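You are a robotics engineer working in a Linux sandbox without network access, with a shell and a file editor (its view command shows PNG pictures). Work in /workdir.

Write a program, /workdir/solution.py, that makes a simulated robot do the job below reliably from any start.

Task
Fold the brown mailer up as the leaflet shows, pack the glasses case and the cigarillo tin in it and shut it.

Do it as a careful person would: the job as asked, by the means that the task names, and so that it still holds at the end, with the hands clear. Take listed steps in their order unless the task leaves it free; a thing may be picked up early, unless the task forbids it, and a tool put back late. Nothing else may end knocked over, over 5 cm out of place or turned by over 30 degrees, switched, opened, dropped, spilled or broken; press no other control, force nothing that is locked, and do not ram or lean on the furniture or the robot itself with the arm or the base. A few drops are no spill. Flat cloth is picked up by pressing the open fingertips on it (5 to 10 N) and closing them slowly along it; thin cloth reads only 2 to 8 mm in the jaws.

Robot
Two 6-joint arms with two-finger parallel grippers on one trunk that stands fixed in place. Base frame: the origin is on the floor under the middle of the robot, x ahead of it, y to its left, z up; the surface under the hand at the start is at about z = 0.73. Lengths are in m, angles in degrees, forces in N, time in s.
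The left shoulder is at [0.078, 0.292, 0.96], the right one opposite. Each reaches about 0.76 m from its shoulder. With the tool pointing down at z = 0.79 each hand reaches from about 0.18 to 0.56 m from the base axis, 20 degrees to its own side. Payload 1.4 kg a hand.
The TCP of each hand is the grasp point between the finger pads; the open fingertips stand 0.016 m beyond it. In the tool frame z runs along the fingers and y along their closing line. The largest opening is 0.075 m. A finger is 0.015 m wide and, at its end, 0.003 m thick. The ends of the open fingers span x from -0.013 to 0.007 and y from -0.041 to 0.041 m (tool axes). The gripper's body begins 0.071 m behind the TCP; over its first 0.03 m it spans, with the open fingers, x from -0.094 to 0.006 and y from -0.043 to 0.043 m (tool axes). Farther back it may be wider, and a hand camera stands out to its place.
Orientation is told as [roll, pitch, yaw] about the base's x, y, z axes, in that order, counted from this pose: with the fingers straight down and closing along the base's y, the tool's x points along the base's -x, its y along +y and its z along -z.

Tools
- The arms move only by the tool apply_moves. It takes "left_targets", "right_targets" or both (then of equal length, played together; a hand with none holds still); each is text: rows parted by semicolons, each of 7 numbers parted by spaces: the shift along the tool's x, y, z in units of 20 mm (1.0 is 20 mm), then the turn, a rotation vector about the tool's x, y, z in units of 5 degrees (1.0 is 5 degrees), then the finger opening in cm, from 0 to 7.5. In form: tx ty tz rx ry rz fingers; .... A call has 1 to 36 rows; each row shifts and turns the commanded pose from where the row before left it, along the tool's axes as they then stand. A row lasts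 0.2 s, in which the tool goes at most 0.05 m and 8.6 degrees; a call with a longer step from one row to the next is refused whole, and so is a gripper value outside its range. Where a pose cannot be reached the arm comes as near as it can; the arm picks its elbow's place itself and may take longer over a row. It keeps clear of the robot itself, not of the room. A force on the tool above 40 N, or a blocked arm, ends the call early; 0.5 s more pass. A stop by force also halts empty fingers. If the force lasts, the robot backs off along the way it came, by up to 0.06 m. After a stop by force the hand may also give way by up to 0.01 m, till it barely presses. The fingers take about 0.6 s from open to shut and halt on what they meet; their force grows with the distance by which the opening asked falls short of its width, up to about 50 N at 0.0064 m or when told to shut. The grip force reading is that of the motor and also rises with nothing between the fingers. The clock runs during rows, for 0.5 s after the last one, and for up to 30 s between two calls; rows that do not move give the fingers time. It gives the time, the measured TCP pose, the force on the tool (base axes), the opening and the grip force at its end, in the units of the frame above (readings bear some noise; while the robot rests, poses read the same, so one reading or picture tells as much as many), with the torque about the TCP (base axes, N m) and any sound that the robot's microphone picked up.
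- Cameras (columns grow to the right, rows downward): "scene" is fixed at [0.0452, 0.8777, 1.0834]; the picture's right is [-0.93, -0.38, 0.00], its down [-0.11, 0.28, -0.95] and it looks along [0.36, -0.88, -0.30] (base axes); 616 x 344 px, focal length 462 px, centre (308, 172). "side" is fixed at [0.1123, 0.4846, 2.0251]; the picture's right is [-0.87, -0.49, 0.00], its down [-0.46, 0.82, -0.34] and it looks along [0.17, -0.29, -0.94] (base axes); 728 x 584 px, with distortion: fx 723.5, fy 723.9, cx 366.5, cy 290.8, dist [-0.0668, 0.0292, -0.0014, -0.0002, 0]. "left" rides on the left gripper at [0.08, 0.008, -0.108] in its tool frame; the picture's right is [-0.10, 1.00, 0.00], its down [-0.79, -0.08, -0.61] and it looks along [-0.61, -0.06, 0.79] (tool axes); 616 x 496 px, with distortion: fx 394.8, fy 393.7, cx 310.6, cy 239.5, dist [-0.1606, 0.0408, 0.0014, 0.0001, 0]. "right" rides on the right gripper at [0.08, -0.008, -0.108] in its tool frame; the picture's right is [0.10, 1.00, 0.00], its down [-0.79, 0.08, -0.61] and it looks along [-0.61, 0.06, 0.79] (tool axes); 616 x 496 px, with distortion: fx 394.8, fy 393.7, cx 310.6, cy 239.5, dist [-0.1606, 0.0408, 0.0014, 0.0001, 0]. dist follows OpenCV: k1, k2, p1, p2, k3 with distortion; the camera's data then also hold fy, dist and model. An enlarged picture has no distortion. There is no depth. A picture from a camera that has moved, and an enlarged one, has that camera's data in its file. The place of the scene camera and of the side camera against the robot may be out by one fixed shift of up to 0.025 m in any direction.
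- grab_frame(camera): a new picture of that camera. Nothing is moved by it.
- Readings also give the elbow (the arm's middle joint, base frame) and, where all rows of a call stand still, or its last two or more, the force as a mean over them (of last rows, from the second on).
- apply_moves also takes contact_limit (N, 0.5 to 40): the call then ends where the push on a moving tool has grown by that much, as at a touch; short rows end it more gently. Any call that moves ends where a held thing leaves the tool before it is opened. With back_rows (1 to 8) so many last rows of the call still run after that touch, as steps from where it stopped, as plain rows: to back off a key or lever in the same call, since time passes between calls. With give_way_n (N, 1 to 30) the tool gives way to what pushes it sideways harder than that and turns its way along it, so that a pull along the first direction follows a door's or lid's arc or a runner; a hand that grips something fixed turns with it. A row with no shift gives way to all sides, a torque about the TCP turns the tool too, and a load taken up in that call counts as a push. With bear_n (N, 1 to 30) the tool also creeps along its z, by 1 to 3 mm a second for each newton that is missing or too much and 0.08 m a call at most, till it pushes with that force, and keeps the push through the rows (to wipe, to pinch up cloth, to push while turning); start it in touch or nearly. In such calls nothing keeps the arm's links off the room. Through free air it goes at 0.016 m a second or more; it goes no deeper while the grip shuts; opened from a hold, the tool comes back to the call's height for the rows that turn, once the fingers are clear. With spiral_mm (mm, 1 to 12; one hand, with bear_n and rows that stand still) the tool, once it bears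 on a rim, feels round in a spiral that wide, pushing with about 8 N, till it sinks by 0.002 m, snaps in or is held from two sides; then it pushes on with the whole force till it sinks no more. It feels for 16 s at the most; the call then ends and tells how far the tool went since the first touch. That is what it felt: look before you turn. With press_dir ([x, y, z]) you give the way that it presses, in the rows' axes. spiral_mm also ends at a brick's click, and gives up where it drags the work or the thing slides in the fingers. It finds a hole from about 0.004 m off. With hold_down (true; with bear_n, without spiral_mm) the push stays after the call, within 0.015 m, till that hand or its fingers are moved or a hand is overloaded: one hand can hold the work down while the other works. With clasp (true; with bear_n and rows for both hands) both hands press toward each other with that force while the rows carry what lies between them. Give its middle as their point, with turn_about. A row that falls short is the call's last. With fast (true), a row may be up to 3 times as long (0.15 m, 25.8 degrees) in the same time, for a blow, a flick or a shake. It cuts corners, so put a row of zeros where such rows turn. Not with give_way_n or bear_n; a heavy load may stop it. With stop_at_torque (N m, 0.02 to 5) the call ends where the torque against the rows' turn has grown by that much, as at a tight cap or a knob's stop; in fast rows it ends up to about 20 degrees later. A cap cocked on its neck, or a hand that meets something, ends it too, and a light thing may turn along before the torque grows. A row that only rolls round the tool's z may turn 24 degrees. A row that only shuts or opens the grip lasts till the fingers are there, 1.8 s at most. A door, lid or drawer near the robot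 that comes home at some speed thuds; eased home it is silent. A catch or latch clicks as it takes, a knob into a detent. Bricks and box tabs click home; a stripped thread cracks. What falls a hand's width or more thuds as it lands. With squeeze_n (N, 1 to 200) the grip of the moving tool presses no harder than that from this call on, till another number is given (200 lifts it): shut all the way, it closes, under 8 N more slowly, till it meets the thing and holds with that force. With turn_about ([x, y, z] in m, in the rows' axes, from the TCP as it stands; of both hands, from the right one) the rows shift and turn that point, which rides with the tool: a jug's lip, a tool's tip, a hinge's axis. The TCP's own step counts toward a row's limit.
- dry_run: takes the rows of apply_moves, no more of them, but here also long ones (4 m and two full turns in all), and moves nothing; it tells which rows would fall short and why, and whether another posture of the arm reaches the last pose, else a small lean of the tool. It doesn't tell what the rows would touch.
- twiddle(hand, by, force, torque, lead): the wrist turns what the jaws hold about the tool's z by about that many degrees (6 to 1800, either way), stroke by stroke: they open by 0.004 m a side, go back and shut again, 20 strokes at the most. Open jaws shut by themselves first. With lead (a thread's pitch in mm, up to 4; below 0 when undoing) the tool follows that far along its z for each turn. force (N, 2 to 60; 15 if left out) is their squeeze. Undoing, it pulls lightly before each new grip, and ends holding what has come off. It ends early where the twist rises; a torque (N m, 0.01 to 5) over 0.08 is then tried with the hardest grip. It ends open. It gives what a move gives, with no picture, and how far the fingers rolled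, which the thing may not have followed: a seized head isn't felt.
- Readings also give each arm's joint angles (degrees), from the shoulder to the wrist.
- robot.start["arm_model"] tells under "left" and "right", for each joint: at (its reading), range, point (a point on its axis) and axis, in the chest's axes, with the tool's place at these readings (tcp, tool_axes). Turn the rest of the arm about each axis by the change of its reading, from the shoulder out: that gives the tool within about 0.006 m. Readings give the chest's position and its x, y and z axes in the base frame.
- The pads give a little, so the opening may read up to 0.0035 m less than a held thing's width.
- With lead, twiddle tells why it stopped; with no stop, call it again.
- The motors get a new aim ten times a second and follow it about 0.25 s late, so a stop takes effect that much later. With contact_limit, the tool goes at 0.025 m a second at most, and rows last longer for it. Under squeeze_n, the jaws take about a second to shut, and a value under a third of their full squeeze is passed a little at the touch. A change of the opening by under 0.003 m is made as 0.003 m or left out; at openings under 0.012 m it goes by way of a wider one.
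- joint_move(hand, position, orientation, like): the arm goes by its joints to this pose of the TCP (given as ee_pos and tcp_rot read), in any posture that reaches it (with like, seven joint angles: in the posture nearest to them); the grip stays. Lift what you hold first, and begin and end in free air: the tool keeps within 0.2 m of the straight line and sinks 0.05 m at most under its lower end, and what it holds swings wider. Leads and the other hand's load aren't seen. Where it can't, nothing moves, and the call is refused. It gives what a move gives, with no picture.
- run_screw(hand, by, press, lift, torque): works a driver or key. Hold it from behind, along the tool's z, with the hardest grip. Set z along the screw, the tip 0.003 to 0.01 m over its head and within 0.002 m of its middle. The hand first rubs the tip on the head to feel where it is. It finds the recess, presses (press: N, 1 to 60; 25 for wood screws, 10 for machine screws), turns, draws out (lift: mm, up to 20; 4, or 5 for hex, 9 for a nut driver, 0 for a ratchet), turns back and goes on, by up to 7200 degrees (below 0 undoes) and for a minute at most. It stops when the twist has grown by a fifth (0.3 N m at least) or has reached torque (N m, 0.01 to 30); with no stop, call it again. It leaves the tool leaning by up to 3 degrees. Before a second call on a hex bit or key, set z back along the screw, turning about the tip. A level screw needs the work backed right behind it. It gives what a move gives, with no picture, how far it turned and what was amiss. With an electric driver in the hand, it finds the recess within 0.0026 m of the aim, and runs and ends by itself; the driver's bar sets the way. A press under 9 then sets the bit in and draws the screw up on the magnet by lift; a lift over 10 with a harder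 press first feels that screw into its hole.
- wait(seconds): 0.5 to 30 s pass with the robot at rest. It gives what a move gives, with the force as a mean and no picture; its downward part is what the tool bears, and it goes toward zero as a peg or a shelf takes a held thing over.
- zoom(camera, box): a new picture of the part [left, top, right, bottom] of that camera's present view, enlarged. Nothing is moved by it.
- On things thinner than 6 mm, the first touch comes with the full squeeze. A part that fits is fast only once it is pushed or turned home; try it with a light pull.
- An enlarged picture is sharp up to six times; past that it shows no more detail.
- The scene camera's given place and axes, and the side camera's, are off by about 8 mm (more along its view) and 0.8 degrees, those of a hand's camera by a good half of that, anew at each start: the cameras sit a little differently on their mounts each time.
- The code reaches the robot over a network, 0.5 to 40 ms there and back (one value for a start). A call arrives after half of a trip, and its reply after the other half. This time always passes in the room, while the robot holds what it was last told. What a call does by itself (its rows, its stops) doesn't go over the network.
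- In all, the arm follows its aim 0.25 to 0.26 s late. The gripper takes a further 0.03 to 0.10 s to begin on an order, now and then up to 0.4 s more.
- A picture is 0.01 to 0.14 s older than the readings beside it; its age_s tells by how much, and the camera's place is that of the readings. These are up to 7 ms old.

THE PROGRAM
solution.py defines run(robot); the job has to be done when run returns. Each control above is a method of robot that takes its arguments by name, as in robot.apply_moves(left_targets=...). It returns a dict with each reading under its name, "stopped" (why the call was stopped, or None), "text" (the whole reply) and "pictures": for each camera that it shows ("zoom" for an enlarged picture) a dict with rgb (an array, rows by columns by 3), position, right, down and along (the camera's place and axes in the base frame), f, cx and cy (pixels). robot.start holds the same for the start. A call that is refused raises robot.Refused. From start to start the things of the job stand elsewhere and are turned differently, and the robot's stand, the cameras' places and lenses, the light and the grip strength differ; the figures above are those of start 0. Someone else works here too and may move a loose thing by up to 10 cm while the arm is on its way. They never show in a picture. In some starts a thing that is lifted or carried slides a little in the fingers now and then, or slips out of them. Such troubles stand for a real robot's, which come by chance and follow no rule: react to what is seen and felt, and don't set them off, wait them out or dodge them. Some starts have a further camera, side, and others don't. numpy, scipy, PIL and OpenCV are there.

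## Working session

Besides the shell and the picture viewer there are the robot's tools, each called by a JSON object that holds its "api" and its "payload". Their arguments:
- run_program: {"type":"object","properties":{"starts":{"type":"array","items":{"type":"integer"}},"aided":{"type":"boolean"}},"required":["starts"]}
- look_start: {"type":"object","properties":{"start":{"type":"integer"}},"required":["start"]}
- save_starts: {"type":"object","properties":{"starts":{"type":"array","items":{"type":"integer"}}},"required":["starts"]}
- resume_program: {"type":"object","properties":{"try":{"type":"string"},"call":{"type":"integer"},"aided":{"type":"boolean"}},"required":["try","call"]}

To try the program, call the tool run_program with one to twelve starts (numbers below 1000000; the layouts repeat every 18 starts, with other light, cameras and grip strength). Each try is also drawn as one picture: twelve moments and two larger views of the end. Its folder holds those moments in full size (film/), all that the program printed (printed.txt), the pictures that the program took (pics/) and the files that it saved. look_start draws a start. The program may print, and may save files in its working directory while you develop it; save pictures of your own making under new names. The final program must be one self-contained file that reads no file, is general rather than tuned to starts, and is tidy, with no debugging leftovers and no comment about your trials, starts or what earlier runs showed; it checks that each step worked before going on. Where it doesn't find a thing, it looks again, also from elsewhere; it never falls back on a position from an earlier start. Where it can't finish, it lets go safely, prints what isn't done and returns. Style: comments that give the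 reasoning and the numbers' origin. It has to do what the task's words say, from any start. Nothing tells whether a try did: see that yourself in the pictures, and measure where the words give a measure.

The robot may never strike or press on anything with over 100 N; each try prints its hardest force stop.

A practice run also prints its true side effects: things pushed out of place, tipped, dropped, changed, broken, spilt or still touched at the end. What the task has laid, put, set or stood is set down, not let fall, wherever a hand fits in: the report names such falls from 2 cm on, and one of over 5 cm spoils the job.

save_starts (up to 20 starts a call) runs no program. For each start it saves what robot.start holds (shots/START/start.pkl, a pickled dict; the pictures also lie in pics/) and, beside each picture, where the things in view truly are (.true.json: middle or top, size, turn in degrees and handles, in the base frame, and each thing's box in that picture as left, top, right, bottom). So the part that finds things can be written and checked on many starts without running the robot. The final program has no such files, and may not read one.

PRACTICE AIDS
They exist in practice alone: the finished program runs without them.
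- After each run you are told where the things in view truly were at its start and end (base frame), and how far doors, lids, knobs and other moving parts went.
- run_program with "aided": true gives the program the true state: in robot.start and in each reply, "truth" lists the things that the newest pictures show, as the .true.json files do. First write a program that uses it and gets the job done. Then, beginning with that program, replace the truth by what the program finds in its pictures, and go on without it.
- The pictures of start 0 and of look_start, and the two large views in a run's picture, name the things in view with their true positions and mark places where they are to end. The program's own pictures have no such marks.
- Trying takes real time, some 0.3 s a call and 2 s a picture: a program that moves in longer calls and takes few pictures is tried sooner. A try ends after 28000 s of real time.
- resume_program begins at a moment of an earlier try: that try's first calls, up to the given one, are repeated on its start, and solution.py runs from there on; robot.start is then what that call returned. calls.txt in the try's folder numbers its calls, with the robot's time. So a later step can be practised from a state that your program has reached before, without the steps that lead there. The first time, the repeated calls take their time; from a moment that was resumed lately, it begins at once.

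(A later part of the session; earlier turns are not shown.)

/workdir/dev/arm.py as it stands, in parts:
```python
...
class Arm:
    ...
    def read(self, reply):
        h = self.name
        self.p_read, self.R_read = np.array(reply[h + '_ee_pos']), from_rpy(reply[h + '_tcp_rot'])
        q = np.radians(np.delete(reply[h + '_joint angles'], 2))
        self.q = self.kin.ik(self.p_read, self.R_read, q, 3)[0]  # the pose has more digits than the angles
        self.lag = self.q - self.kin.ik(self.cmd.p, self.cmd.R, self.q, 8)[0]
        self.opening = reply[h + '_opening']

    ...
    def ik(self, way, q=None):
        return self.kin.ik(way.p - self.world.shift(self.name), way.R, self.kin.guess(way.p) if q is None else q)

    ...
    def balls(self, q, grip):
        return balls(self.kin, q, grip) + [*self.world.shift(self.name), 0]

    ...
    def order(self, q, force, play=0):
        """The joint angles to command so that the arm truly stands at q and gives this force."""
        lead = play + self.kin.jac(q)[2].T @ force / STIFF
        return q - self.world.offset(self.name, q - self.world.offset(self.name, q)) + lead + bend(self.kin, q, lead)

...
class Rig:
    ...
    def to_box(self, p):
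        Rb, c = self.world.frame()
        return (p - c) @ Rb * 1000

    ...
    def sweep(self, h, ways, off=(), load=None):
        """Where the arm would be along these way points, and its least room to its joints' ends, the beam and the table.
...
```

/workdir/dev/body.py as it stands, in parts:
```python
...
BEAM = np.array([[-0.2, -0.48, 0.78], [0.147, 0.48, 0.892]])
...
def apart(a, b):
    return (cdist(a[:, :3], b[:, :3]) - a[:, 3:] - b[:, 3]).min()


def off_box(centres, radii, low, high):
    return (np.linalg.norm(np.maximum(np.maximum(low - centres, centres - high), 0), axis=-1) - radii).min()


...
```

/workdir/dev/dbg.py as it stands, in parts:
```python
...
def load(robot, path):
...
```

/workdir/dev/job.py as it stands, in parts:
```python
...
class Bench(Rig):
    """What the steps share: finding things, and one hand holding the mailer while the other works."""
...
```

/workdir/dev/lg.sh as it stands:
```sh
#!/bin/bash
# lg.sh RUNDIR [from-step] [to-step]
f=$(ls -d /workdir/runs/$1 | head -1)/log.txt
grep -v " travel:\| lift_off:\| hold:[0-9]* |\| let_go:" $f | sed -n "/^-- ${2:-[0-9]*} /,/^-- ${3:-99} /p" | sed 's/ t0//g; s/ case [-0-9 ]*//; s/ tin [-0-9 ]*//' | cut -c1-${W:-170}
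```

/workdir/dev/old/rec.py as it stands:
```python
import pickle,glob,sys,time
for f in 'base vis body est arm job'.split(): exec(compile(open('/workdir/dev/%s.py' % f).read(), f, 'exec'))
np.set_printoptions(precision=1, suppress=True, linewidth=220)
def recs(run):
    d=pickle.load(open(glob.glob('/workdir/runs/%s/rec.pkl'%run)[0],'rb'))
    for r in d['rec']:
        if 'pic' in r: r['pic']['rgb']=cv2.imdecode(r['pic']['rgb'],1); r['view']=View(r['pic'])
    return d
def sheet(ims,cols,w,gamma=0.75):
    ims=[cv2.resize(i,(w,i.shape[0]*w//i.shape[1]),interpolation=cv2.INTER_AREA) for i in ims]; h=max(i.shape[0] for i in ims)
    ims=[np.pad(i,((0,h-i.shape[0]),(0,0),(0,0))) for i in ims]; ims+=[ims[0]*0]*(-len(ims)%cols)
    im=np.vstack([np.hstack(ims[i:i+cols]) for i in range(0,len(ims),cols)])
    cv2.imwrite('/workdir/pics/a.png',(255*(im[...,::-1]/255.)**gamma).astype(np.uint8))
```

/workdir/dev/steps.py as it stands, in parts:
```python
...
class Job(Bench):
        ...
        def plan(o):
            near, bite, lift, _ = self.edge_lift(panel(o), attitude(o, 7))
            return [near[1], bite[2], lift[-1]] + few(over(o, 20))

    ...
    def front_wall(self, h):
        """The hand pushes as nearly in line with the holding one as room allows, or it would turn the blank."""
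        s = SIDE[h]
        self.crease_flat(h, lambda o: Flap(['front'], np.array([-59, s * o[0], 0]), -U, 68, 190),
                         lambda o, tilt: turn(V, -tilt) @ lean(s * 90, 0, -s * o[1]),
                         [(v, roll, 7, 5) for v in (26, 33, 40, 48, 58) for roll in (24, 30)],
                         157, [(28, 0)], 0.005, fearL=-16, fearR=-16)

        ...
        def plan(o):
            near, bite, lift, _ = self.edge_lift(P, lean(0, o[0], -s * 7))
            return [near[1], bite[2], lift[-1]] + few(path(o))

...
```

```bash
cd /workdir && ls runs/054_start11 | head -30; sed -n '72,80p' runs/054_start11/calls.txt | cut -c1-330; echo; sed -n '333,338p' runs/054_start13/calls.txt | cut -c1-330; cat dev/body.py
```

```text
calls.txt
film
film.png
kin.pkl
log.txt
looks.pkl
pics
printed.txt
s1.pkl
s2.pkl
s3.pkl
solution.py
72 102.6 s zoom
73 105.5 s apply_moves
74 110.0 s apply_moves
75 110.8 s apply_moves
76 111.9 s apply_moves
77 112.8 s apply_moves
78 113.9 s apply_moves
79 114.7 s apply_moves
80 115.8 s apply_moves

333 506.9 s apply_moves
334 508.4 s apply_moves
335 510.4 s apply_moves
336 511.7 s apply_moves
337 513.1 s apply_moves
338 513.8 s apply_moves


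# ---------------------------------------------------------------- the robot's body and its softness

TIP = np.array([0, 0, 0.016])           # between the fingertips (tool axes)
HEEL = np.array([0.006, 0, -0.071])     # the edge of the gripper's body on the camera's side
APEX = np.array([0.006, 0.039, 0.0135])  # the corner of an open fingertip that the hand's camera sees

# Balls (x, y, z, radius) that fill one finger and the gripper with its camera, and the box of the beam
# that carries the shoulders; sized from the task's figures and from pictures of the robot.
FINGER = np.array([(0, 1.5, 12, 5), (-1, 3, -2, 7), (-14, 3, -2, 7), (-2, 5, -18, 8), (-16, 5, -18, 8), (-30, 4, -18, 7),
                   (-4, 8, -36, 11), (-24, 8, -36, 10), (-46, 5, -36, 9)]
                  + [(x, 12, -58, 14) for x in (-6, -25, -44, -63, -83)]) / 1000
PALM = np.array([(x, y, -77, 14) for x in (-8, -44, -80) for y in (-32, 0, 32)]
                + [(-44, 0, z, 31) for z in (-100, -125, -150, -175)]
                + [(-86, 0, -97, 18), (88, 0, -118, 26)] + [(x, 0, -116, 9) for x in (0, 18, 36, 54)]) / 1000
BEAM = np.array([[-0.2, -0.48, 0.78], [0.147, 0.48, 0.892]])

STIFF = np.array([80, 80, 80, 10, 10, 10])  # N m per radian that a joint lags, from force readings against lag
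# The share of a joint's lag by which its link gives way unread, within the friction band and beyond it.
GIVE, FLEX = np.array([0.3, 0.1, 0.08, 0.17, 0.2, 0.2]), 0.05


def balls(kin, q, grip):
    """The hand (opened by grip cm), the wrist and the arm as balls in the base frame."""
    p, R, pts, axs = kin.fk(q)
    finger = FINGER + [0, grip / 200, 0, 0]
    hand = np.vstack([finger, finger * [1, -1, 1, 1], PALM])
    arch = np.cross(unit(pts[3] - pts[2]), axs[2]) * 0.03
    motor = axs[4] * np.sign(axs[4] @ (pts[4] - pts[3]))
    limb = [(*(pts[4] + motor * 0.012), 0.035), (*(pts[4] + motor * 0.034), 0.036),
            (*((pts[3] + pts[4]) / 2 + motor * 0.035), 0.032), (*pts[3], 0.046), (*pts[2], 0.045)]
    limb += [(*(pts[3] + (pts[2] - pts[3] + arch) * t), 0.033) for t in (0.17, 0.33, 0.5, 0.67, 0.83)]
    limb += [(*(pts[2] + (pts[1] - pts[2]) * t), 0.036) for t in (0.2, 0.4)]
    return np.vstack([np.column_stack([hand[:, :3] @ R.T + p, hand[:, 3]]), limb])


def apart(a, b):
    return (cdist(a[:, :3], b[:, :3]) - a[:, 3:] - b[:, 3]).min()


def off_box(centres, radii, low, high):
    return (np.linalg.norm(np.maximum(np.maximum(low - centres, centres - high), 0), axis=-1) - radii).min()


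def gravity_torque(kin, q):
    """Rough masses will do: this only scales the sag and the shoulder's friction."""
    p, R, pts, axs = kin.fk(q)
    tau = np.zeros(6)
    for kg, at, n in ((1.0, p + R @ [-0.044, 0, -0.13], 6), (0.6, pts[3], 3),
                      (0.6, (pts[2] + pts[3]) / 2, 3), (1.0, (pts[1] + pts[2]) / 2, 2)):
        d = at - pts[:n]
        tau[:n] += 9.8 * kg * (d[:, 0] * axs[:n, 1] - d[:, 1] * axs[:n, 0])
    return tau


def dead_band(kin, q):
    """How far short of its command friction leaves each joint, as the readings show it."""
    return np.radians([0.4, 0.15 + 0.13 * abs(gravity_torque(kin, q)[1]), 0.75, 0.7, 0.65, 0.6])


def bend(kin, q, lag):
    band = 1.3 * dead_band(kin, q)
    return FLEX * lag + (GIVE - FLEX) * np.clip(lag, -band, band)
```

```bash
cd /workdir && W=200 dev/lg.sh 054_start13 10 | tail -22; tail -12 runs/054_start13/log.txt | cut -c1-200
```

```text
-- 10 roll the left side #320
   hold right [ -7. -48.   5.] [  4. -25.  27.]
486.4 #324 hold:1190 0.4s LOOK m0.91 box [-0.5 -0.8  0.4] topL+7 
   option (15, 40)
493.7 #329 roll:1539 0.6s LOOK m0.79 box [-0.7  0.9  0.7] topL+7 
   STOP stopped in row 28 (left hand): the held thing left the tool; the commanded pose is now the measured one
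503.2 #331 roll:1540 | fearL=90 outerL=90 topL=98 innerL=62 bearL=90 box 375 176 5 | l [12 86 26] e[-17 -1 -6] g25 F[-8 2 12]
505.2 #332 roll:1543 | topL=73 innerL=107 box 378 176 4 | l [16 94 27] e[-15 -1 -8] g9 F[-4 0 -1]
   SOUND ['click', 'click']
506.9 #333 roll:1547 | topL=80 innerL=100 box 384 177 2 | l [30 93 26] e[-2 -2 8] g9 F[-14 1 22]
508.4 #334 roll:1547 |  | l [31 93 26] e[-1 -2 8] g9 F[-14 1 25]
511.7 #336 TROUBLE left hand out of reach, approached as far as the arm can: row 4 (row 4: the arm would meet
513.8 #338 TROUBLE left hand out of reach, approached as far as the arm can: row 1 (row 1: the arm would meet
515.9 #340 TROUBLE left hand out of reach, approached as far as the arm can: row 1 (row 1: the arm would meet
Not done: roll the left side (left hand out of reach, approached as far as the arm can: row 1 (row 1: the arm would meet the robot's body; short by 0.023 m and 1.0 degrees)).
The hands could not be parked (left hand out of reach, approached as far as the arm can: row 1 (row 1: the arm would meet the robot's body; short by 0.025 m and 1.0 degrees)).
END 520 s
513.8 #338 let_go:1160 |  | l [-28 94 68] e[0 0 0] g47 F[1 0 -1]
513.8 #338 TROUBLE left hand out of reach, approached as far as the arm can: row 1 (row 1: the arm would meet
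515.2 #339 let_go:1158 |  | l [-28 95 68] e[0 0 0] g54 F[1 -1 -1]
515.9 #340 let_go:1160 |  | l [-28 95 68] e[0 0 0] g54 F[2 -1 -1]
515.9 #340 TROUBLE left hand out of reach, approached as far as the arm can: row 1 (row 1: the arm would meet
517.1 #341 let_go:1158 |  | l [-28 95 68] e[0 0 0] g61 F[3 0 -1]
517.8 #342 let_go:1160 |  | l [-28 95 68] e[0 0 0] g61 F[2 -1 -1]
Not done: roll the left side (left hand out of reach, approached as far as the arm can: row 1 (row 1: the arm would meet the robot's body; short by 0.023 m and 1.0 degrees)).
519.2 #343 let_go:1158 |  | l [-28 95 68] e[0 0 0] g68 F[2 0 -1]
519.9 #344 let_go:1160 |  | l [-29 95 68] e[0 0 0] g68 F[1 -1 -1]
The hands could not be parked (left hand out of reach, approached as far as the arm can: row 1 (row 1: the arm would meet the robot's body; short by 0.025 m and 1.0 degrees)).
END 520 s
```

```bash
cd /workdir/dev && cat > off.py <<'E'
# offline: load a real checkpoint for planning experiments
import sys, os, glob
os.chdir('/tmp')
for f in 'base body vis est arm job steps dbg'.split(): exec(compile(open('/workdir/dev/%s.py' % f).read(), f, 'exec'))
class Stop(Exception): pass
class Fake:
    start = {}; Refused = Stop
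def ck(run, k):
    return load(Fake(), glob.glob('/workdir/runs/%s/s%d.pkl' % (run, k))[0])
def parts(j, h, ways, other=None):
    arm = j.arm[h]; kin = arm.kin; q = None
    for w in ways:
        q, err = arm.ik(w, q); o = arm.order(q, w.force); b, bo = arm.balls(q, w.grip), arm.balls(o, w.grip)
        d = np.linalg.norm(np.maximum(np.maximum(BEAM[0] - bo[:, :3], bo[:, :3] - BEAM[1]), 0), axis=-1) - bo[:, 3]
        print('  ', h, j.to_box(w.p).round(), 'err %.3f' % err, np.degrees(q).round(), 'beam %.0f/%.0f (ball %d)' % (off_box(b[:, :3], b[:, 3], *BEAM) * 1000, d.min() * 1000, d.argmin()),
              '' if other is None else 'other %.0f/%.0f' % (apart(b, other.true) * 1000, apart(bo, other.ordered) * 1000))
E
cat > /tmp/o1.py <<'E'
exec(open('/workdir/dev/off.py').read())
j=ck('054_start11',3); print(j.world.pose, j.place)
def pair(h,options,plan,spots,*a,**k):
    def hold(g,w): j.H=j.sweep(g,[w]); print('hold',j.H.spare)
    j.hold=hold
    o=Bench.pair(j,h,options,plan,spots,*a,**k); print(o); parts(j,h,plan(o),j.H); raise Stop
j.pair=pair
try: j.front_wall('left')
except Stop: pass
E
python3 /tmp/o1.py; grep -n "free_table" -A32 est.py | head -60
```

```text
[ 0.3  0.2 -0.1] [ 0.3  0.2 -0.1]
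hold 0.017355243983545373
(26, 30, 7, 5)
   left [-98.  30.  29.] err 0.000 [-27.  25. 155.  13.  62.  50.] beam 33/52 (ball 9) other 68/71
   left [-92.  30.  21.] err 0.000 [-26.  28. 154.  11.  62.  51.] beam 39/96 (ball 42) other 67/94
   left [-67.  30.  73.] err 0.000 [-22.  14. 149.  27.  61.  56.] beam 63/118 (ball 42) other 35/85
   left [-99.  30.  31.] err 0.000 [-27.  24. 155.  14.  62.  50.] beam 44/65 (ball 42) other 78/77
   left [-74.  30.  64.] err 0.000 [-23.  16. 150.  25.  61.  54.] beam 68/104 (ball 42) other 52/84
   left [-36.  30.  77.] err 0.000 [-18.  17. 143.  29.  60.  60.] beam 106/142 (ball 42) other 23/72
   left [-8. 30. 69.] err 0.000 [-15.  22. 137.  27.  60.  63.] beam 134/164 (ball 42) other 14/74
   left [15. 30. 44.] err 0.000 [-13.  30. 133.  23.  60.  65.] beam 156/169 (ball 58) other 16/40
308:    def free_table(self, views):
309-        """For each cell, the distance to the nearest one that is unseen, or on a sharp edge in half the views of it.
310-
311-        The table is plain and shadows are soft or move with the arms, so that is its rim, or something on it."""
312-        seen = edgy = 0
313-        for view in views:
314-            slope = np.hypot(*np.gradient(cv2.GaussianBlur(view.light, (0, 0), 1.2)))
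315-            card = cv2.dilate(self.shadow(self.camera(view, self.x)[1], self.x), np.ones((5, 5)))
316-            seen = seen + self.from_above(view, view.hidden == 0)
317-            edgy = edgy + cv2.dilate(self.from_above(view, slope > 0.025) * (1 - card), np.ones((2, 2)))
318-        taken = (edgy >= 0.45 * seen) & (self.shadow(self.frame()[1] + UP, self.x) == 0)
319-        _, labels, stats, _ = cv2.connectedComponentsWithStats(taken.astype(np.uint8))
320-        taken &= stats[labels, cv2.CC_STAT_AREA] > 100  # smaller specks are bits of shadow
321-        return cv2.distanceTransform((~taken).astype(np.uint8), cv2.DIST_L2, 5) * GRID
322-
323-
324-# ---------------------------------------------------------------- the goods
325-
326-# Length, width and height (m), and a mix of red, green and blue that is high for that thing and not for card or table.
327-GOODS = {'glasses case': (np.array([0.135, 0.052, 0.021]), (-0.85, 0, 0.85)),
328-         'cigarillo tin': (np.array([0.105, 0.048, 0.018]), (0.75, -1.5, 0.75))}
329-BOARD = 0.008  # thickness of the board on which they lie at first
330-
331-
332-def coloured(view, name):
333-    rgb = cv2.blur(view.rgb, (3, 3))
334-    chroma = rgb @ GOODS[name][1] / (2 * rgb.mean(2) + 25)
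335-    table = np.clip(np.percentile(chroma[view.hidden == 0], 70), -0.1, 0.05)  # the colour cast; the things read 0.2 to 0.3 more
336-    return ((chroma > table + 0.12) & (view.hidden == 0)).astype(np.uint8)
337-
338-
339-def find_goods(world, views, name, floor):
340-    """x, y and yaw of the thing, lying at height floor, from the view that shows most of it; None if none shows half of it."""
```

View /workdir/runs/054_start11/film.png

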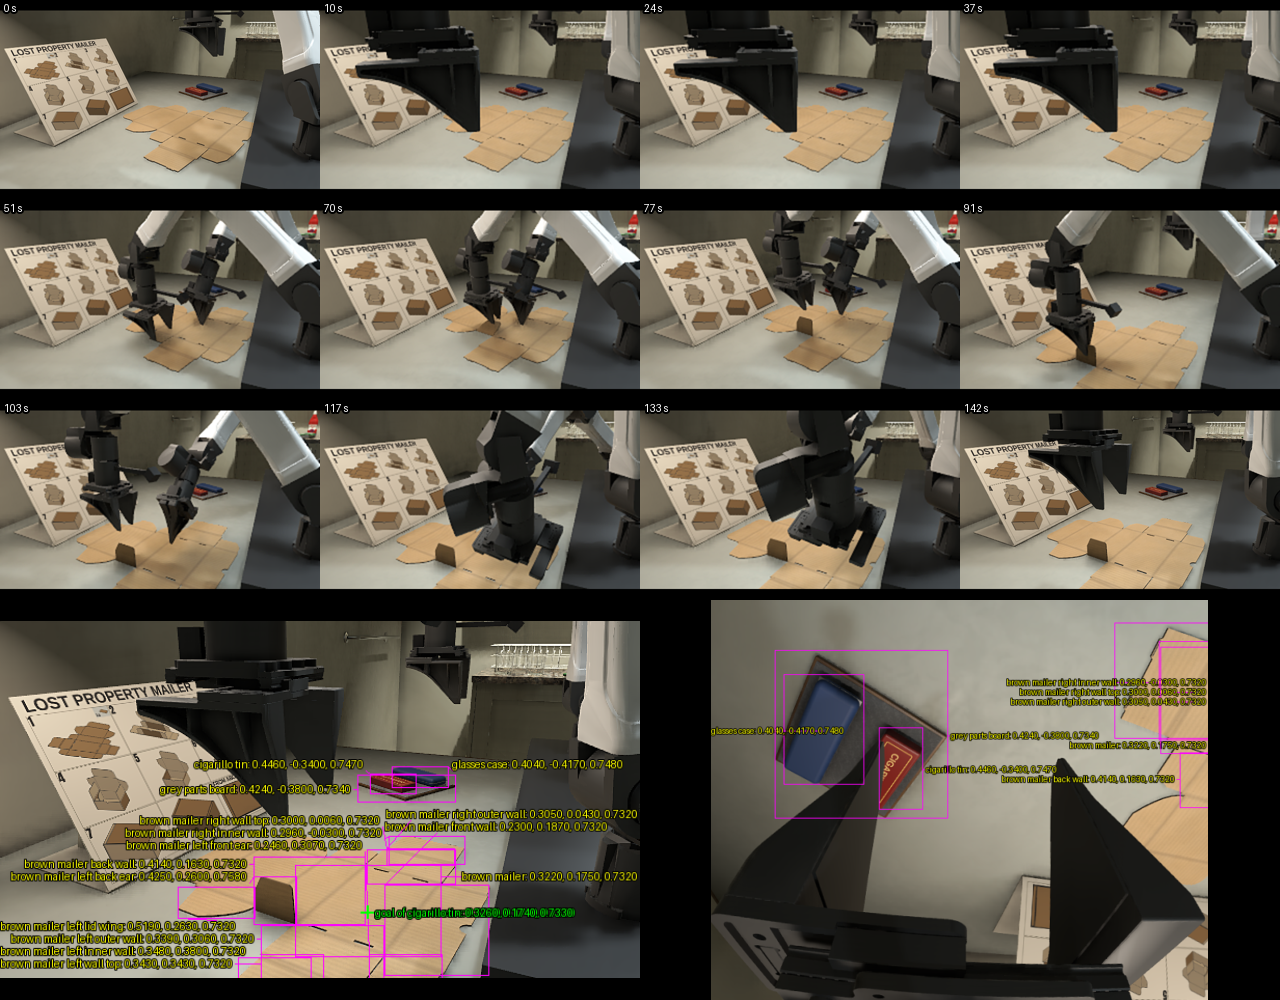

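```bash
cd /workdir && tail -14 runs/054_start11/log.txt | cut -c1-170; echo; W=190 dev/lg.sh 054_start0 8 | head -60 | grep -v "raise_edge:13[12][0479]"
```

```text
120.1 #86 recover:1799 2.4s LOOK m0.91 box [ 1.7  1.4 -0.2]  
   hold right [28.  3.  6.] [ -0. -45.  90.]
125.2 #87 travel:984 |  box 319 173 -7 t0 | r [7 -41 7] e[-21 -43 -29] g0 F[-1 -7 27]
125.2 #90 hold:1190 0.4s LOOK m0.92 box [ 1.8  0.9 -0.4]  
   STOP stopped in row 6 (right hand): the force on the tool passed its limit at 43 N (the readings are from after the stop); the commanded pose is now the me
127.2 #91 hold:1198 |  box 319 174 -7 t0 | r [12 -35 11] e[0 0 0] g0 F[-1 -1 2]
Not done: raise the front wall (stopped in row 6 (right hand): the force on the tool passed its limit at 43 N (the readings are from after the stop); the commanded pose i
128.3 #92 let_go:1158 |  | l [-95 99 101] e[0 0 0] g75 F[0 0 0]
129.4 #93 let_go:1160 |  | l [-97 121 136] e[2 2 1] g75 F[1 -1 -1]
130.9 #94 let_go:1158 |  box 322 175 -7 t0 | r [2 -34 14] e[-10 1 2] g30 F[-3 -4 6]
132.8 #95 let_go:1160 |  | r [11 -62 85] e[-4 -3 -15] g30 F[-1 0 -2]
137.1 #96 travel:984 |  | l [-51 241 223] e[1 0 -1] g75 F[1 0 -1]
141.8 #97 travel:984 |  | r [33 -422 222] e[-1 1 -2] g75 F[2 1 1]
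END 142 s

-- 8 crease the right side #201
   hold left [14. 30.  4.] [-20.  -9.   3.]
318.3 #206 hold:1190 0.4s LOOK m0.95 box [-1.5  1.5  0.4] topL+4 
   option (0, 30)
325.4 #212 raise_edge:1315 0.4s LOOK m0.95 box [-1.8  1.4  0.3] topL+4 
332.0 #219 raise_edge:1322 |  | r [-7 -201 4] e[-2 0 -1] g75 F[-3 -8 5]
335.6 #220 raise_edge:1323 | innerR=19 topR=46 | r [-6 -162 69] e[-1 -6 0] g75 F[-3 -7 4] l [9 30 4] e[-6 0 0] g0 F[-2 3 23]
337.7 #224 raise_edge:1325 1.2s LOOK m0.95 box [-1.7  1.2  0.4] topL+4 
340.8 #225 side_up:1454 |  | r [-6 -220 38] e[-1 -2 -5] g45 F[1 1 -1]
341.8 #226 side_up:1454 |  | r [-8 -221 17] e[-3 -3 -7] g45 F[0 1 2]
352.9 #228 side_up:1454 | innerR=20 topR=100 outerR=90 fearR=90 | r [-5 -36 56] e[0 -3 -7] g30 F[-1 0 4] l [8 29 4] e[-6 -1 0] g0 F[1 1 23]
356.7 #229 side_up:1455 | innerR=8 topR=54 outerR=49 fearR=86 | r [-2 -108 164] e[3 0 -6] g30 F[0 1 -2] l [8 29 4] e[-6 -1 0] g0 F[0 1 22]
356.7 #232 side_up:1457 2.3s LOOK m0.95 box [-1.4  0.9  0.5] topR+3 topL+4 
-- 9 raise the back wall and roll the right side #232
   hold right [ 13. -19.   6.] [  2. -40.  23.]
369.1 #238 hold:1190 0.5s LOOK m0.89 box [-1.2  0.7  0.5] topR+3 topL+4 
   option -12
375.8 #243 back_wall:1474 0.4s LOOK m0.85 box [-1.   1.3  0.4] topR+3 topL+4 
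377.6 #244 back_wall:1476 |  | l [82 91 26] e[-5 -4 -3] g30 F[-1 0 2]
379.0 #245 back_wall:1477 | bearL=91 | l [83 93 24] e[-4 -2 -4] g2 F[-3 1 2]
383.6 #246 back_wall:1489 | back=57 bearL=89 box 352 226 0 | l [41 99 31] e[-15 4 -15] g2 F[3 0 -2]
386.1 #247 back_wall:1493 | back=19 box 353 226 0 | l [76 95 42] e[3 0 -2] g30 F[-1 0 0]
386.1 #250 back_wall:1494 1.1s LOOK m0.80 box [-1.3  0.8 -0.1] topR+3 topL+4 
   option -12
389.5 #251 back_wall:1476 |  | l [77 95 33] e[0 0 -4] g30 F[-4 -1 2]
390.8 #252 back_wall:1477 | bearL=90 | l [76 93 34] e[-2 -2 -4] g2 F[-4 -1 0]
395.7 #254 slide:1249 | outerR=45 box 377 172 -1 | l [102 39 34] e[-1 0 -4] g2 F[-5 1 1] r [43 -81 18] e[1 -2 -7] g0 F[1 4 -1]
398.7 #261 back_wall:1485 2.0s LOOK m0.31 box [-5.  1.  0.] topR+3 outerR+3 topL+5 
398.7 #261 TROUBLE the mailer is not where it was
416.7 #268 survey:1085 |  | l [-42 158 295] e[1 -2 0] g0 F[0 0 -1] r [-43 -288 292] e[-1 2 -3] g0 F[-2 -2 -1]
418.6 #271 survey:1085 |  | l [-121 158 221] e[-3 -2 -3] g0 F[0 -1 0] r [-117 -291 220] e[1 -1 -4] g0 F[1 -1 1]
   best (0, 90)
429.9 #279 drag:1269 0.7s LOOK m0.38 box [16.2 -0.7 -0.7] topR-8 back-20 front+6 topL+5 
429.9 #279 TROUBLE the mailer is not where it was
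440.2 #284 survey:1085 |  | l [-67 161 294] e[-1 0 -1] g0 F[0 0 -1] r [-61 -284 289] e[0 5 -6] g0 F[-3 -1 -2]
442.1 #287 survey:1085 |  | l [-146 158 220] e[-4 -2 -4] g0 F[0 0 2] r [-135 -287 220] e[2 3 -4] g0 F[0 0 1]
   best (0, 90)
453.0 #295 drag:1269 0.8s LOOK m0.39 box [16.1 -1.  -0.6] topR-11 outerR+3 back-20 front+6 topL+5 
453.0 #295 TROUBLE the mailer is not where it was
463.3 #300 survey:1085 |  | l [-69 160 294] e[-3 -1 -1] g0 F[0 0 -1] r [-64 -282 294] e[-2 6 -1] g0 F[-3 -1 -2]
465.2 #303 survey:1085 |  | l [-148 161 222] e[-6 1 -2] g0 F[0 1 1] r [-138 -288 219] e[-1 2 -5] g0 F[0 0 1]
471.8 #307 survey:1085 |  | l [13 283 274] e[-2 0 -2] g0 F[-2 -1 -1] r [13 -470 273] e[2 -3 -3] g0 F[-2 0 -2]
474.7 #310 survey:1085 |  | l [-94 12 251] e[-3 -2 -3] g0 F[-2 1 -2] r [-96 -517 251] e[-3 -1 -3] g0 F[1 0 0]
   hold right [ -6. -11.   5.] [ 22. -23.  -9.]
488.2 #317 hold:1190 0.8s LOOK m0.16 box [ -2.3 -27.2  -2.1] topR-57 outerR-41 bearR-4 back-21 fearR-41 topL+5 
Not done: raise the back wall and roll the right side (the mailer is not where it was).
The hands could not be parked (right hand out of reach, approached as far as the arm can: row 5 (row 5: the arm would meet the other arm; short by 0.004 m and 0.0 degrees)).
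END 492 s
```

```bash
cd /workdir && for s in 2 5 8; do echo "== $s"; grep -v " travel:\| lift_off:\| hold:[0-9]* |\| let_go:" runs/054_start$s/log.txt | sed -n '/^-- 11 /,/^-- 13 /p' | grep "case \|tin \|best" | cut -c1-140; grep arms runs/054_start$s/log.txt | sed 's/.*{/{/'; done; sed -n 339,369p dev/est.py
```

```text
== 2
-- 11 pack the glasses case #312
   best (0, 30)
487.3 #321 pack:1603 |  case 402 -206 748 -27 t0 | r [-2 -385 12] e[-5 2 -2] g52 F[1 -1 4]
488.6 #322 pack:1605 |  case 402 -206 782 -27 t0 | r [-2 -384 44] e[-5 2 -4] g52 F[0 0 -3]
494.8 #327 pack:1610 |  case 377 173 829 2 t2 | r [-4 -1 94] e[-2 -4 -6] g52 F[-3 -5 -1]
500.3 #332 pack:1612 |  box 384 164 3 t0 case 380 177 744 2 t1 | r [-3 4 11] e[-1 1 5] g52 F[0 -1 2]
501.4 #333 pack:1613 |  box 383 164 2 t0 case 379 177 744 2 t0 | r [-2 4 9] e[0 2 0] g58 F[1 0 0]
503.7 #334 pack:1614 | lid=-1 box 381 163 2 t0 case 377 176 743 2 t0 | r [-27 -17 108] e[-5 1 -2] g58 F[4 4 0]
-- 12 pack the cigarillo tin #337
   best (0, 30)
519.0 #347 pack:1603 |   tin 481 -247 747 -27 t0 | r [81 -420 11] e[-4 -1 -3] g48 F[-1 0 4]
520.3 #348 pack:1605 |   tin 480 -247 781 -27 t0 | r [80 -421 44] e[-4 -2 -5] g48 F[0 1 -2]
527.0 #353 pack:1610 |   tin 375 168 831 2 t1 | r [-3 0 98] e[-1 -2 -2] g48 F[-5 -4 -1]
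532.2 #358 pack:1612 | lid=-3  tin 375 169 763 2 t0 | r [-4 2 30] e[-2 0 3] g48 F[-1 0 4]
535.5 #360 pack:1614 | lid=-1  tin 374 169 763 2 t0 | r [-26 -16 110] e[-4 2 -1] g55 F[4 4 0]
{'glasses case': array([ 408.3, -209.8,   63.9]), 'cigarillo tin': array([ 485.9, -248.1,   63.5])}
== 5
-- 11 pack the glasses case #307
   best (1, 30)
487.8 #317 pack:1603 |  case 562 -235 749 235 t0 | r [163 -407 12] e[-2 -1 -1] g52 F[-2 0 3]
489.3 #318 pack:1605 |  case 559 -236 779 235 t1 | r [159 -408 41] e[-7 -2 -7] g52 F[0 0 -2]
498.4 #323 pack:1610 |  case 382 167 827 0 t2 | r [-3 -3 94] e[-1 -5 -6] g52 F[-4 -5 -1]
504.0 #328 pack:1612 |  box 388 167 1 t0 case 382 172 744 1 t1 | r [-5 3 12] e[-3 0 5] g52 F[-1 -2 4]
505.1 #329 pack:1613 |  box 386 166 0 t0 case 380 172 744 1 t0 | r [-4 2 9] e[-2 0 1] g59 F[-1 -2 1]
507.5 #330 pack:1614 | lid=-1 box 384 166 0 t0 case 379 172 743 0 t0 | r [-29 -15 108] e[-7 3 -2] g59 F[4 4 0]
-- 12 pack the cigarillo tin #333
   best (1, 30)
525.1 #343 pack:1603 |   tin 512 -307 747 234 t0 | r [124 -475 13] e[-4 -1 -1] g48 F[-2 0 3]
526.5 #344 pack:1605 |   tin 510 -307 781 234 t1 | r [122 -475 46] e[-5 -1 -3] g48 F[0 0 -2]
535.6 #349 pack:1610 |   tin 379 162 829 0 t1 | r [-2 -2 97] e[0 -4 -4] g48 F[-4 -4 0]
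540.9 #354 pack:1612 | lid=-2  tin 377 163 763 0 t0 | r [-5 0 31] e[-3 -2 4] g48 F[0 -1 6]
{'glasses case': array([ 558. , -228.9,  144.7]), 'cigarillo tin': array([ 507.2, -300.3,  144.8])}
== 8
-- 11 pack the glasses case #309
   best (0, 30)
   best (0, 30)
490.2 #321 pack:1603 |  case 538 -331 749 166 t0 | r [94 -539 10] e[0 0 -3] g52 F[-1 0 3]
491.7 #322 pack:1605 |  case 536 -330 783 166 t1 | r [91 -538 44] e[-3 1 -5] g52 F[0 -1 -1]
499.3 #327 pack:1610 |  case 373 183 822 186 t3 | r [-3 -4 93] e[-1 -6 -7] g52 F[-5 -4 -2]
504.7 #332 pack:1612 |  box 383 168 6 t0 case 376 190 744 186 t1 | r [-3 5 15] e[-1 2 8] g52 F[-1 -1 7]
505.8 #333 pack:1613 |  box 381 168 6 t0 case 376 189 743 186 t0 | r [-1 5 9] e[1 3 0] g58 F[1 1 2]
508.1 #334 pack:1614 | lid=-1 box 379 167 6 t0 case 373 188 743 186 t0 | r [-21 -20 108] e[1 -3 -2] g59 F[4 3 0]
-- 12 pack the cigarillo tin #337
   best (0, 30)
521.8 #344 pack:1605 |   tin 452 -310 783 166 t1 | r [19 -494 46] e[-2 -2 -3] g48 F[0 0 -3]
528.9 #349 pack:1610 |   tin 374 171 826 185 t5 | r [-1 -4 96] e[1 -6 -5] g48 F[-4 -4 0]
532.5 #352 pack:1612 |  box 379 166 6 t0  tin 372 180 763 186 t0 | r [-4 7 33] e[-2 4 6] g48 F[0 -1 5]
535.7 #354 pack:1614 |   tin 370 179 763 185 t0 | r [-24 -17 109] e[-2 1 -1] g55 F[3 3 1]
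{'glasses case': array([ 536.4, -327.1,   77.2]), 'cigarillo tin': array([ 450.8, -308.4,   77.2])}
def find_goods(world, views, name, floor):
    """x, y and yaw of the thing, lying at height floor, from the view that shows most of it; None if none shows half of it."""
    size, found = GOODS[name][0], []
    for view in views:
        Rc, eye, _ = world.camera(view, world.x)
        for blob in cv2.findContours(coloured(view, name), cv2.RETR_EXTERNAL, cv2.CHAIN_APPROX_NONE)[0]:
            if len(blob) < 60:
                continue
            hull = cv2.convexHull(blob)[:, 0]  # bridges print and glare
            px = np.vstack([np.linspace(a, b, 1 + np.abs(b - a).max() // 3, False) for a, b in zip(hull, np.roll(hull, -1, 0))])
            rays = view.rays(px)
            down = rays @ Rc.T
            top = (eye + down * (floor + 0.7 * size[2] - eye[2]) / np.minimum(down[:, 2:], -0.01))[:, :2].astype(np.float32)
            middle, sides, angle = cv2.minAreaRect(top)
            if (0.5 < cv2.contourArea(top) / size[:2].prod() < 2.2 and max(sides) < 1.5 * size[0] and min(sides) < 2 * size[1]
                    and 0.1 < middle[0] < 0.8 and abs(middle[1]) < 0.7):
                own = np.all([view.sees(px + d) for d in product((-6, 6), repeat=2)], 0)  # not the rim of the picture or of a finger
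                guess = np.array([*middle, np.radians(angle + 90 * (sides[0] < sides[1]))])
                found.append((own.sum() * own.mean() ** 2, guess, rays[own], Rc, eye, view.f[0]))
    if not found:
        return None
    _, guess, rays, Rc, eye, f = max(found, key=lambda k: k[0])
    # The corners are rounded and the foot lies in the dark, so the colour fills a block that is some 3 mm smaller all round.
    block = np.array(list(product((-0.5, 0.5), (-0.5, 0.5), (0.3, 1)))) * (size - [0.006, 0.004, 0.001])

    def misfit(pose):
        """How many pixels each point of the outline lies outside the silhouette of a block that lies so."""
        C = (block @ rotmat(UP * pose[2]).T + [*pose[:2], floor] - eye) @ Rc
        return np.r_[(rays @ ConvexHull(C[:, :2] / C[:, 2:]).equations.T).max(1) * f, (pose - guess) / [0.01, 0.01, 0.2]]

    return least_squares(misfit, guess, loss='soft_l1', f_scale=2, x_scale=[0.01, 0.01, 0.2]).x
```

```bash
cd /workdir && W=185 dev/lg.sh 054_start5 16 | head -34; echo; W=185 dev/lg.sh 054_start2 16 | head -12; echo; W=185 dev/lg.sh 054_start8 16 | head -12
```

```text
-- 16 shut the lid #415
   hold right [-25. -96.  71.] [50.  0.  0.]
650.2 #421 hold:1190 0.4s LOOK m0.94 box [ 0.3 -0.1 -0.7] wingR-3 
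   option (20, 8)
665.0 #431 shut:1740 0.4s LOOK m0.94 box [ 0.4 -0.3 -0.7] wingR-3 
669.8 #432 shut:1742 | lid=9 flap=115 | l [36 -27 167] e[3 -3 3] g50 F[-6 0 9]
672.3 #433 shut:1743 | lid=13 | l [24 -26 161] e[2 -3 2] g38 F[-4 0 9]
679.2 #434 shut:1744 | back=88 lid=67 flap=112 | l [-6 -27 91] e[17 -4 14] g75 F[-4 2 20]
681.6 #435 shut:1745 | back=91 lid=46 flap=74 | l [-23 -25 122] e[0 -2 -4] g75 F[0 -1 -1]
681.6 #438 shut:1746 4.5s LOOK m0.91 box [ 0.5 -0.4 -0.8] wingR-3 
681.6 #438 TROUBLE the lid sprang open
691.7 #445 recover:1799 7.3s LOOK m0.95 box [ 0.4 -0.2 -0.8] wingR-3 
   hold right [-25. -96.  71.] [50.  0.  0.]
702.1 #449 hold:1190 0.5s LOOK m0.95 box [ 0.3 -0.  -0.8] wingR-3 
   option (40, 15)
719.4 #457 reopen:1711 | back=89 lid=-21 flap=54 | l [82 -5 199] e[6 -1 -1] g0 F[-4 0 1]
721.5 #458 reopen:1712 | lid=-4 | l [-52 -8 178] e[1 -4 -2] g0 F[2 -1 0]
721.5 #461 reopen:1713 2.5s LOOK m0.98 box [ 0.2  0.5 -0.8]  
   option (30, 0)
728.5 #465 shut:1740 0.4s LOOK m0.97 box [ 0.4  0.2 -0.7] wingR-3 
732.7 #466 shut:1742 | back=88 lid=14 flap=115 | l [34 -25 161] e[-5 -1 -3] g52 F[-7 1 8]
735.2 #467 shut:1743 | back=87 lid=20 | l [21 -25 156] e[-6 -1 -5] g38 F[-6 1 7]
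742.1 #468 shut:1744 | lid=66 box 384 165 -1 | l [-5 -25 93] e[18 -2 16] g73 F[-4 3 22]
744.5 #469 shut:1745 | back=90 lid=46 flap=75 | l [-25 -24 125] e[-2 -1 -2] g75 F[-1 1 -1]
744.5 #472 shut:1746 4.6s LOOK m0.91 box [0.8 0.1 0. ] wingR-3 
744.5 #472 TROUBLE the lid sprang open
754.7 #479 recover:1799 6.9s LOOK m0.96 box [ 0.5 -0.4  0.2]  
   hold right [-25. -96.  71.] [50.  0.  0.]
764.7 #483 hold:1190 0.5s LOOK m0.97 box [ 0.5 -0.4  0.2]  
   option (40, 15)
780.6 #489 reopen:1711 | back=89 lid=-20 flap=56 | l [79 -5 197] e[3 -1 -3] g0 F[-3 1 -1]
782.8 #490 reopen:1712 | lid=-4 | l [-52 -8 177] e[2 -4 -2] g0 F[2 0 0]
782.8 #493 reopen:1713 2.7s LOOK m0.98 box [ 0.6 -0.3  0.3]  
   option (30, 0)

-- 16 shut the lid #420
   hold right [-25. -96.  71.] [50.  0.  0.]
640.4 #426 hold:1190 0.5s LOOK m0.96 box [-1.   1.4  0.3] wingL-3 wingR-5 
   option (20, 0)
656.4 #437 shut:1740 0.5s LOOK m0.95 box [-1.4  2.1  0.3] wingL-4 wingR-5 
660.6 #438 shut:1742 | back=90 lid=12 flap=115 | l [32 -18 159] e[-3 6 -1] g52 F[-6 1 8]
662.6 #439 shut:1743 | lid=14 | l [25 -19 157] e[2 5 0] g41 F[-6 2 8]
669.5 #440 shut:1744 | back=89 lid=70 flap=108 | l [-5 -21 90] e[18 3 14] g75 F[-4 2 20]
671.8 #441 shut:1745 | back=90 lid=66 flap=104 | l [-23 -19 122] e[0 5 -4] g74 F[0 0 -2]
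671.8 #444 shut:1746 4.7s LOOK m0.87 box [-1.3  2.2  0.4] wingL-4 wingR-5 
684.2 #446 shut:1751 | lid=78 wingL=98 flap=99tin 373 168 763 1 | l [-46 -20 90] e[-7 4 18] g0 F[-4 3 30]
686.8 #447 shut:1752 | wingL=98tin 373 167 763 1 | l [-42 -22 167] e[-3 2 -4] g0 F[0 0 -2]

-- 16 shut the lid #413
   hold right [-25. -96.  71.] [50.  0.  0.]
641.9 #419 hold:1190 0.4s LOOK m0.96 box [-0.1  2.7 -0.3] wingR+3 
   option (20, 0)
657.3 #430 shut:1740 0.4s LOOK m0.96 box [-0.1  3.6 -0.3] wingR+3 
661.5 #431 shut:1742 | lid=9 flap=115 | l [34 -24 161] e[0 0 1] g51 F[-6 1 8]
663.4 #432 shut:1743 | lid=11 | l [28 -24 160] e[5 -1 3] g40 F[-5 1 8]
670.3 #433 shut:1744 | back=88 lid=73 flap=104 | l [-10 -25 88] e[13 -2 12] g75 F[-5 1 19]
672.6 #434 shut:1745 | back=90 lid=69 | l [-23 -23 123] e[0 0 -3] g75 F[0 0 -1]
672.6 #437 shut:1746 4.3s LOOK m0.92 box [-0.1  4.2 -0.3] wingR+3 
684.7 #439 shut:1751 | wingL=99 lid=78 flap=99tin 370 177 763 184 | l [-46 -23 92] e[-7 0 21] g0 F[-3 4 30]
687.2 #440 shut:1752 |  | l [-41 -24 168] e[-2 -1 -3] g0 F[0 0 0]
```

```bash
cd /workdir && ls runs/054_start8/pics | sed -n '/_right.png/p' | awk -F_ '$1>=0' | tr '\n' ' ' | cut -c1-900; echo; grep -n "grab_frame" runs/054_start8/calls.txt | awk '$2>455 && $2<530' | tr '\n' ' '; grep -v "hold:" runs/054_start8/log.txt | sed -n '/^-- 11 /,/^-- 12 /p' | head -12 | cut -c1-150; cat dev/rec.py | head -30
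```

```text
000_right.png 003_right.png 006_right.png 020_right.png 023_right.png 025_right.png 031_right.png 038_right.png 052_right.png 061_right.png 069_right.png 083_right.png 087_right.png 095_right.png 107_right.png 117_right.png 127_right.png 133_right.png 138_right.png 148_right.png 154_right.png 160_right.png 173_right.png 182_right.png 188_right.png 194_right.png 205_right.png 214_right.png 219_right.png 225_right.png 234_right.png 239_right.png 246_right.png 257_right.png 266_right.png 273_right.png 278_right.png 285_right.png 293_right.png 300_right.png 309_right.png 313_right.png 323_right.png 328_right.png 332_right.png 338_right.png 347_right.png 352_right.png 354_right.png 365_right.png 377_right.png 381_right.png 388_right.png 398_right.png 403_right.png 410_right.png 424_right.png 428_right.png 436_right.png 442_right.png 449_right.png 457_right.png 463_right.png 474_right.png 482_

307:307 469.1 s grab_frame 308:308 469.1 s grab_frame 312:312 479.7 s grab_frame 314:314 481.9 s grab_frame 324:324 495.8 s grab_frame 325:325 495.8 s grab_frame 335:335 508.1 s grab_frame 336:336 508.1 s grab_frame 340:340 514.8 s grab_frame 346:346 525.3 s grab_frame 347:347 525.4 s grab_frame -- 11 pack the glasses case #309
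473.5 #310 travel:984 |  | l [-58 250 222] e[0 -1 -2] g74 F[-2 -1 -2]
   best (0, 30)
479.7 #311 travel:984 |  box 380 166 7 t0 | r [102 -515 72] e[0 -2 -1] g75 F[-4 2 0]
   best (0, 30)
481.9 #313 travel:984 |  | r [95 -539 74] e[1 -2 0] g75 F[-3 2 -1]
483.3 #315 pack:1600 |  | r [95 -542 38] e[1 -3 -1] g75 F[0 0 1]
487.5 #320 pack:1602 |  | r [95 -539 13] e[1 0 -1] g75 F[0 -1 1]
490.2 #321 pack:1603 |  case 538 -331 749 166 t0 | r [94 -539 10] e[0 0 -3] g52 F[-1 0 3]
491.7 #322 pack:1605 |  case 536 -330 783 166 t1 | r [91 -538 44] e[-3 1 -5] g52 F[0 -1 -1]
495.7 #323 travel:984 |  case 360 -11 829 185 t2 | r [-40 -201 95] e[-3 -4 -6] g52 F[0 -1 -2]
495.7 #326 pack:1608 0.8s LOOK m0.77 box [ 0.7  6.4 -0.4]  
import pickle,glob,sys,time
for f in 'base body vis est arm'.split(): exec(compile(open('/workdir/dev/%s.py' % f).read(), f, 'exec'))
np.set_printoptions(precision=1, suppress=True, linewidth=220)
def sheet(ims,cols,w,gamma=0.75):
    ims=[cv2.resize(i,(w,i.shape[0]*w//i.shape[1]),interpolation=cv2.INTER_AREA) for i in ims]; h=max(i.shape[0] for i in ims)
    ims=[np.pad(i,((0,h-i.shape[0]),(0,0),(0,0))) for i in ims]; ims+=[ims[0]*0]*(-len(ims)%cols)
    im=np.vstack([np.hstack(ims[i:i+cols]) for i in range(0,len(ims),cols)])
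    cv2.imwrite('/workdir/pics/a.png',(255*(np.clip(im[...,::-1],0,255)/255.)**gamma).astype(np.uint8))
def overlay(W,v,x=None,text=''):
    im=v.rgb.copy(); im[v.hidden>0]=im[v.hidden>0]*0.7+[0,0,50]; im=np.clip(im,0,255).astype(np.uint8)
    e=W.edges(v,W.x if x is None else x)
    for p,k in zip(e.px,e.kind): cv2.circle(im,(int(p[0]*16),int(p[1]*16)),24,[(0,255,0),(255,0,255),(0,255,255)][k],-1,cv2.LINE_AA,4)
    cv2.putText(im,text,(4,22),0,0.8,(255,255,0),2)
    return im
import copy
def pnp(W,v):
    """camera pose relative to the box from this picture alone -> fingertip place (mm, box frame) and tool rotation in box frame"""
    Rc,eye,_=W.camera(v,W.x); u=copy.copy(v); u.name='scene'; u.R,u.p=Rc,eye
    x=W.x.copy(); x[W.at['scene']]=0; P=np.eye(len(x))*1e-12; P[W.at['scene'],W.at['scene']]=0.03**2
    x,P=W.fit([u],x,x,P,(6,4,3,3)); R2,e2,_=W.camera(u,x); Rb,c=W.frame()
    Rt=R2@(rotmat(W.x[W.at[v.name+' cam'][3:]])@v.R).T
    return (e2+R2@v.R.T@(APEX*[1,0,1]-v.p-W.x[W.at[v.name+' cam'][:3]])-c)@Rb*1000, Rb.T@Rt
def tip(W,v,x):
    x=x.copy(); p,R=W.kin[v.name].fk(v.q+v.bend+W.basis(v.name,v.q)@x)[:2]; Rb,c=W.frame(x)
    return (p+x[W.at[v.name+' base']]+R@(APEX*[1,0,1])-c)@Rb*1000, Rb.T@R
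```

```bash
cd /workdir && python3 - <<'E'
import glob,json,cv2,numpy as np
ims=[]
for s in (8,2,5):
    for f in sorted(glob.glob('runs/054_start%d/pics/*_right.json'%s)):
        d=json.load(open(f)); p=d['position']
        if p[1]<-0.1 and p[2]<0.96 and int(f.split('/')[-1][:3])>100:
            print(f[5:],np.round(p,3)); im=cv2.imread(f[:-4]+'png'); ims.append(cv2.resize(im,(308,248),interpolation=cv2.INTER_AREA))
ims+=[ims[0]*0]*(-len(ims)%4)
cv2.imwrite('pics/a.png',np.vstack([np.hstack(ims[i:i+4]) for i in range(0,len(ims),4)]))
E
```

```text
054_start8/pics/352_right.json [ 0.525 -0.455  0.873]
054_start8/pics/354_right.json [ 0.52  -0.48   0.874]
054_start8/pics/365_right.json [ 0.392 -0.15   0.896]
054_start8/pics/381_right.json [ 0.44  -0.439  0.87 ]
054_start8/pics/388_right.json [ 0.389 -0.157  0.895]
054_start8/pics/428_right.json [ 0.549 -0.13   0.812]
054_start8/pics/436_right.json [ 0.484 -0.104  0.816]
054_start2/pics/353_right.json [ 0.352 -0.324  0.871]
054_start2/pics/363_right.json [ 0.359 -0.159  0.897]
054_start2/pics/379_right.json [ 0.429 -0.365  0.874]
054_start2/pics/390_right.json [ 0.356 -0.164  0.897]
054_start2/pics/433_right.json [ 0.513 -0.144  0.809]
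054_start2/pics/441_right.json [ 0.45  -0.109  0.812]
054_start5/pics/349_right.json [ 0.448 -0.166  0.874]
054_start5/pics/360_right.json [ 0.365 -0.155  0.895]
054_start5/pics/376_right.json [ 0.396 -0.238  0.872]
054_start5/pics/388_right.json [ 0.357 -0.16   0.895]
054_start5/pics/430_right.json [ 0.523 -0.149  0.81 ]
054_start5/pics/437_right.json [ 0.459 -0.116  0.813]
```

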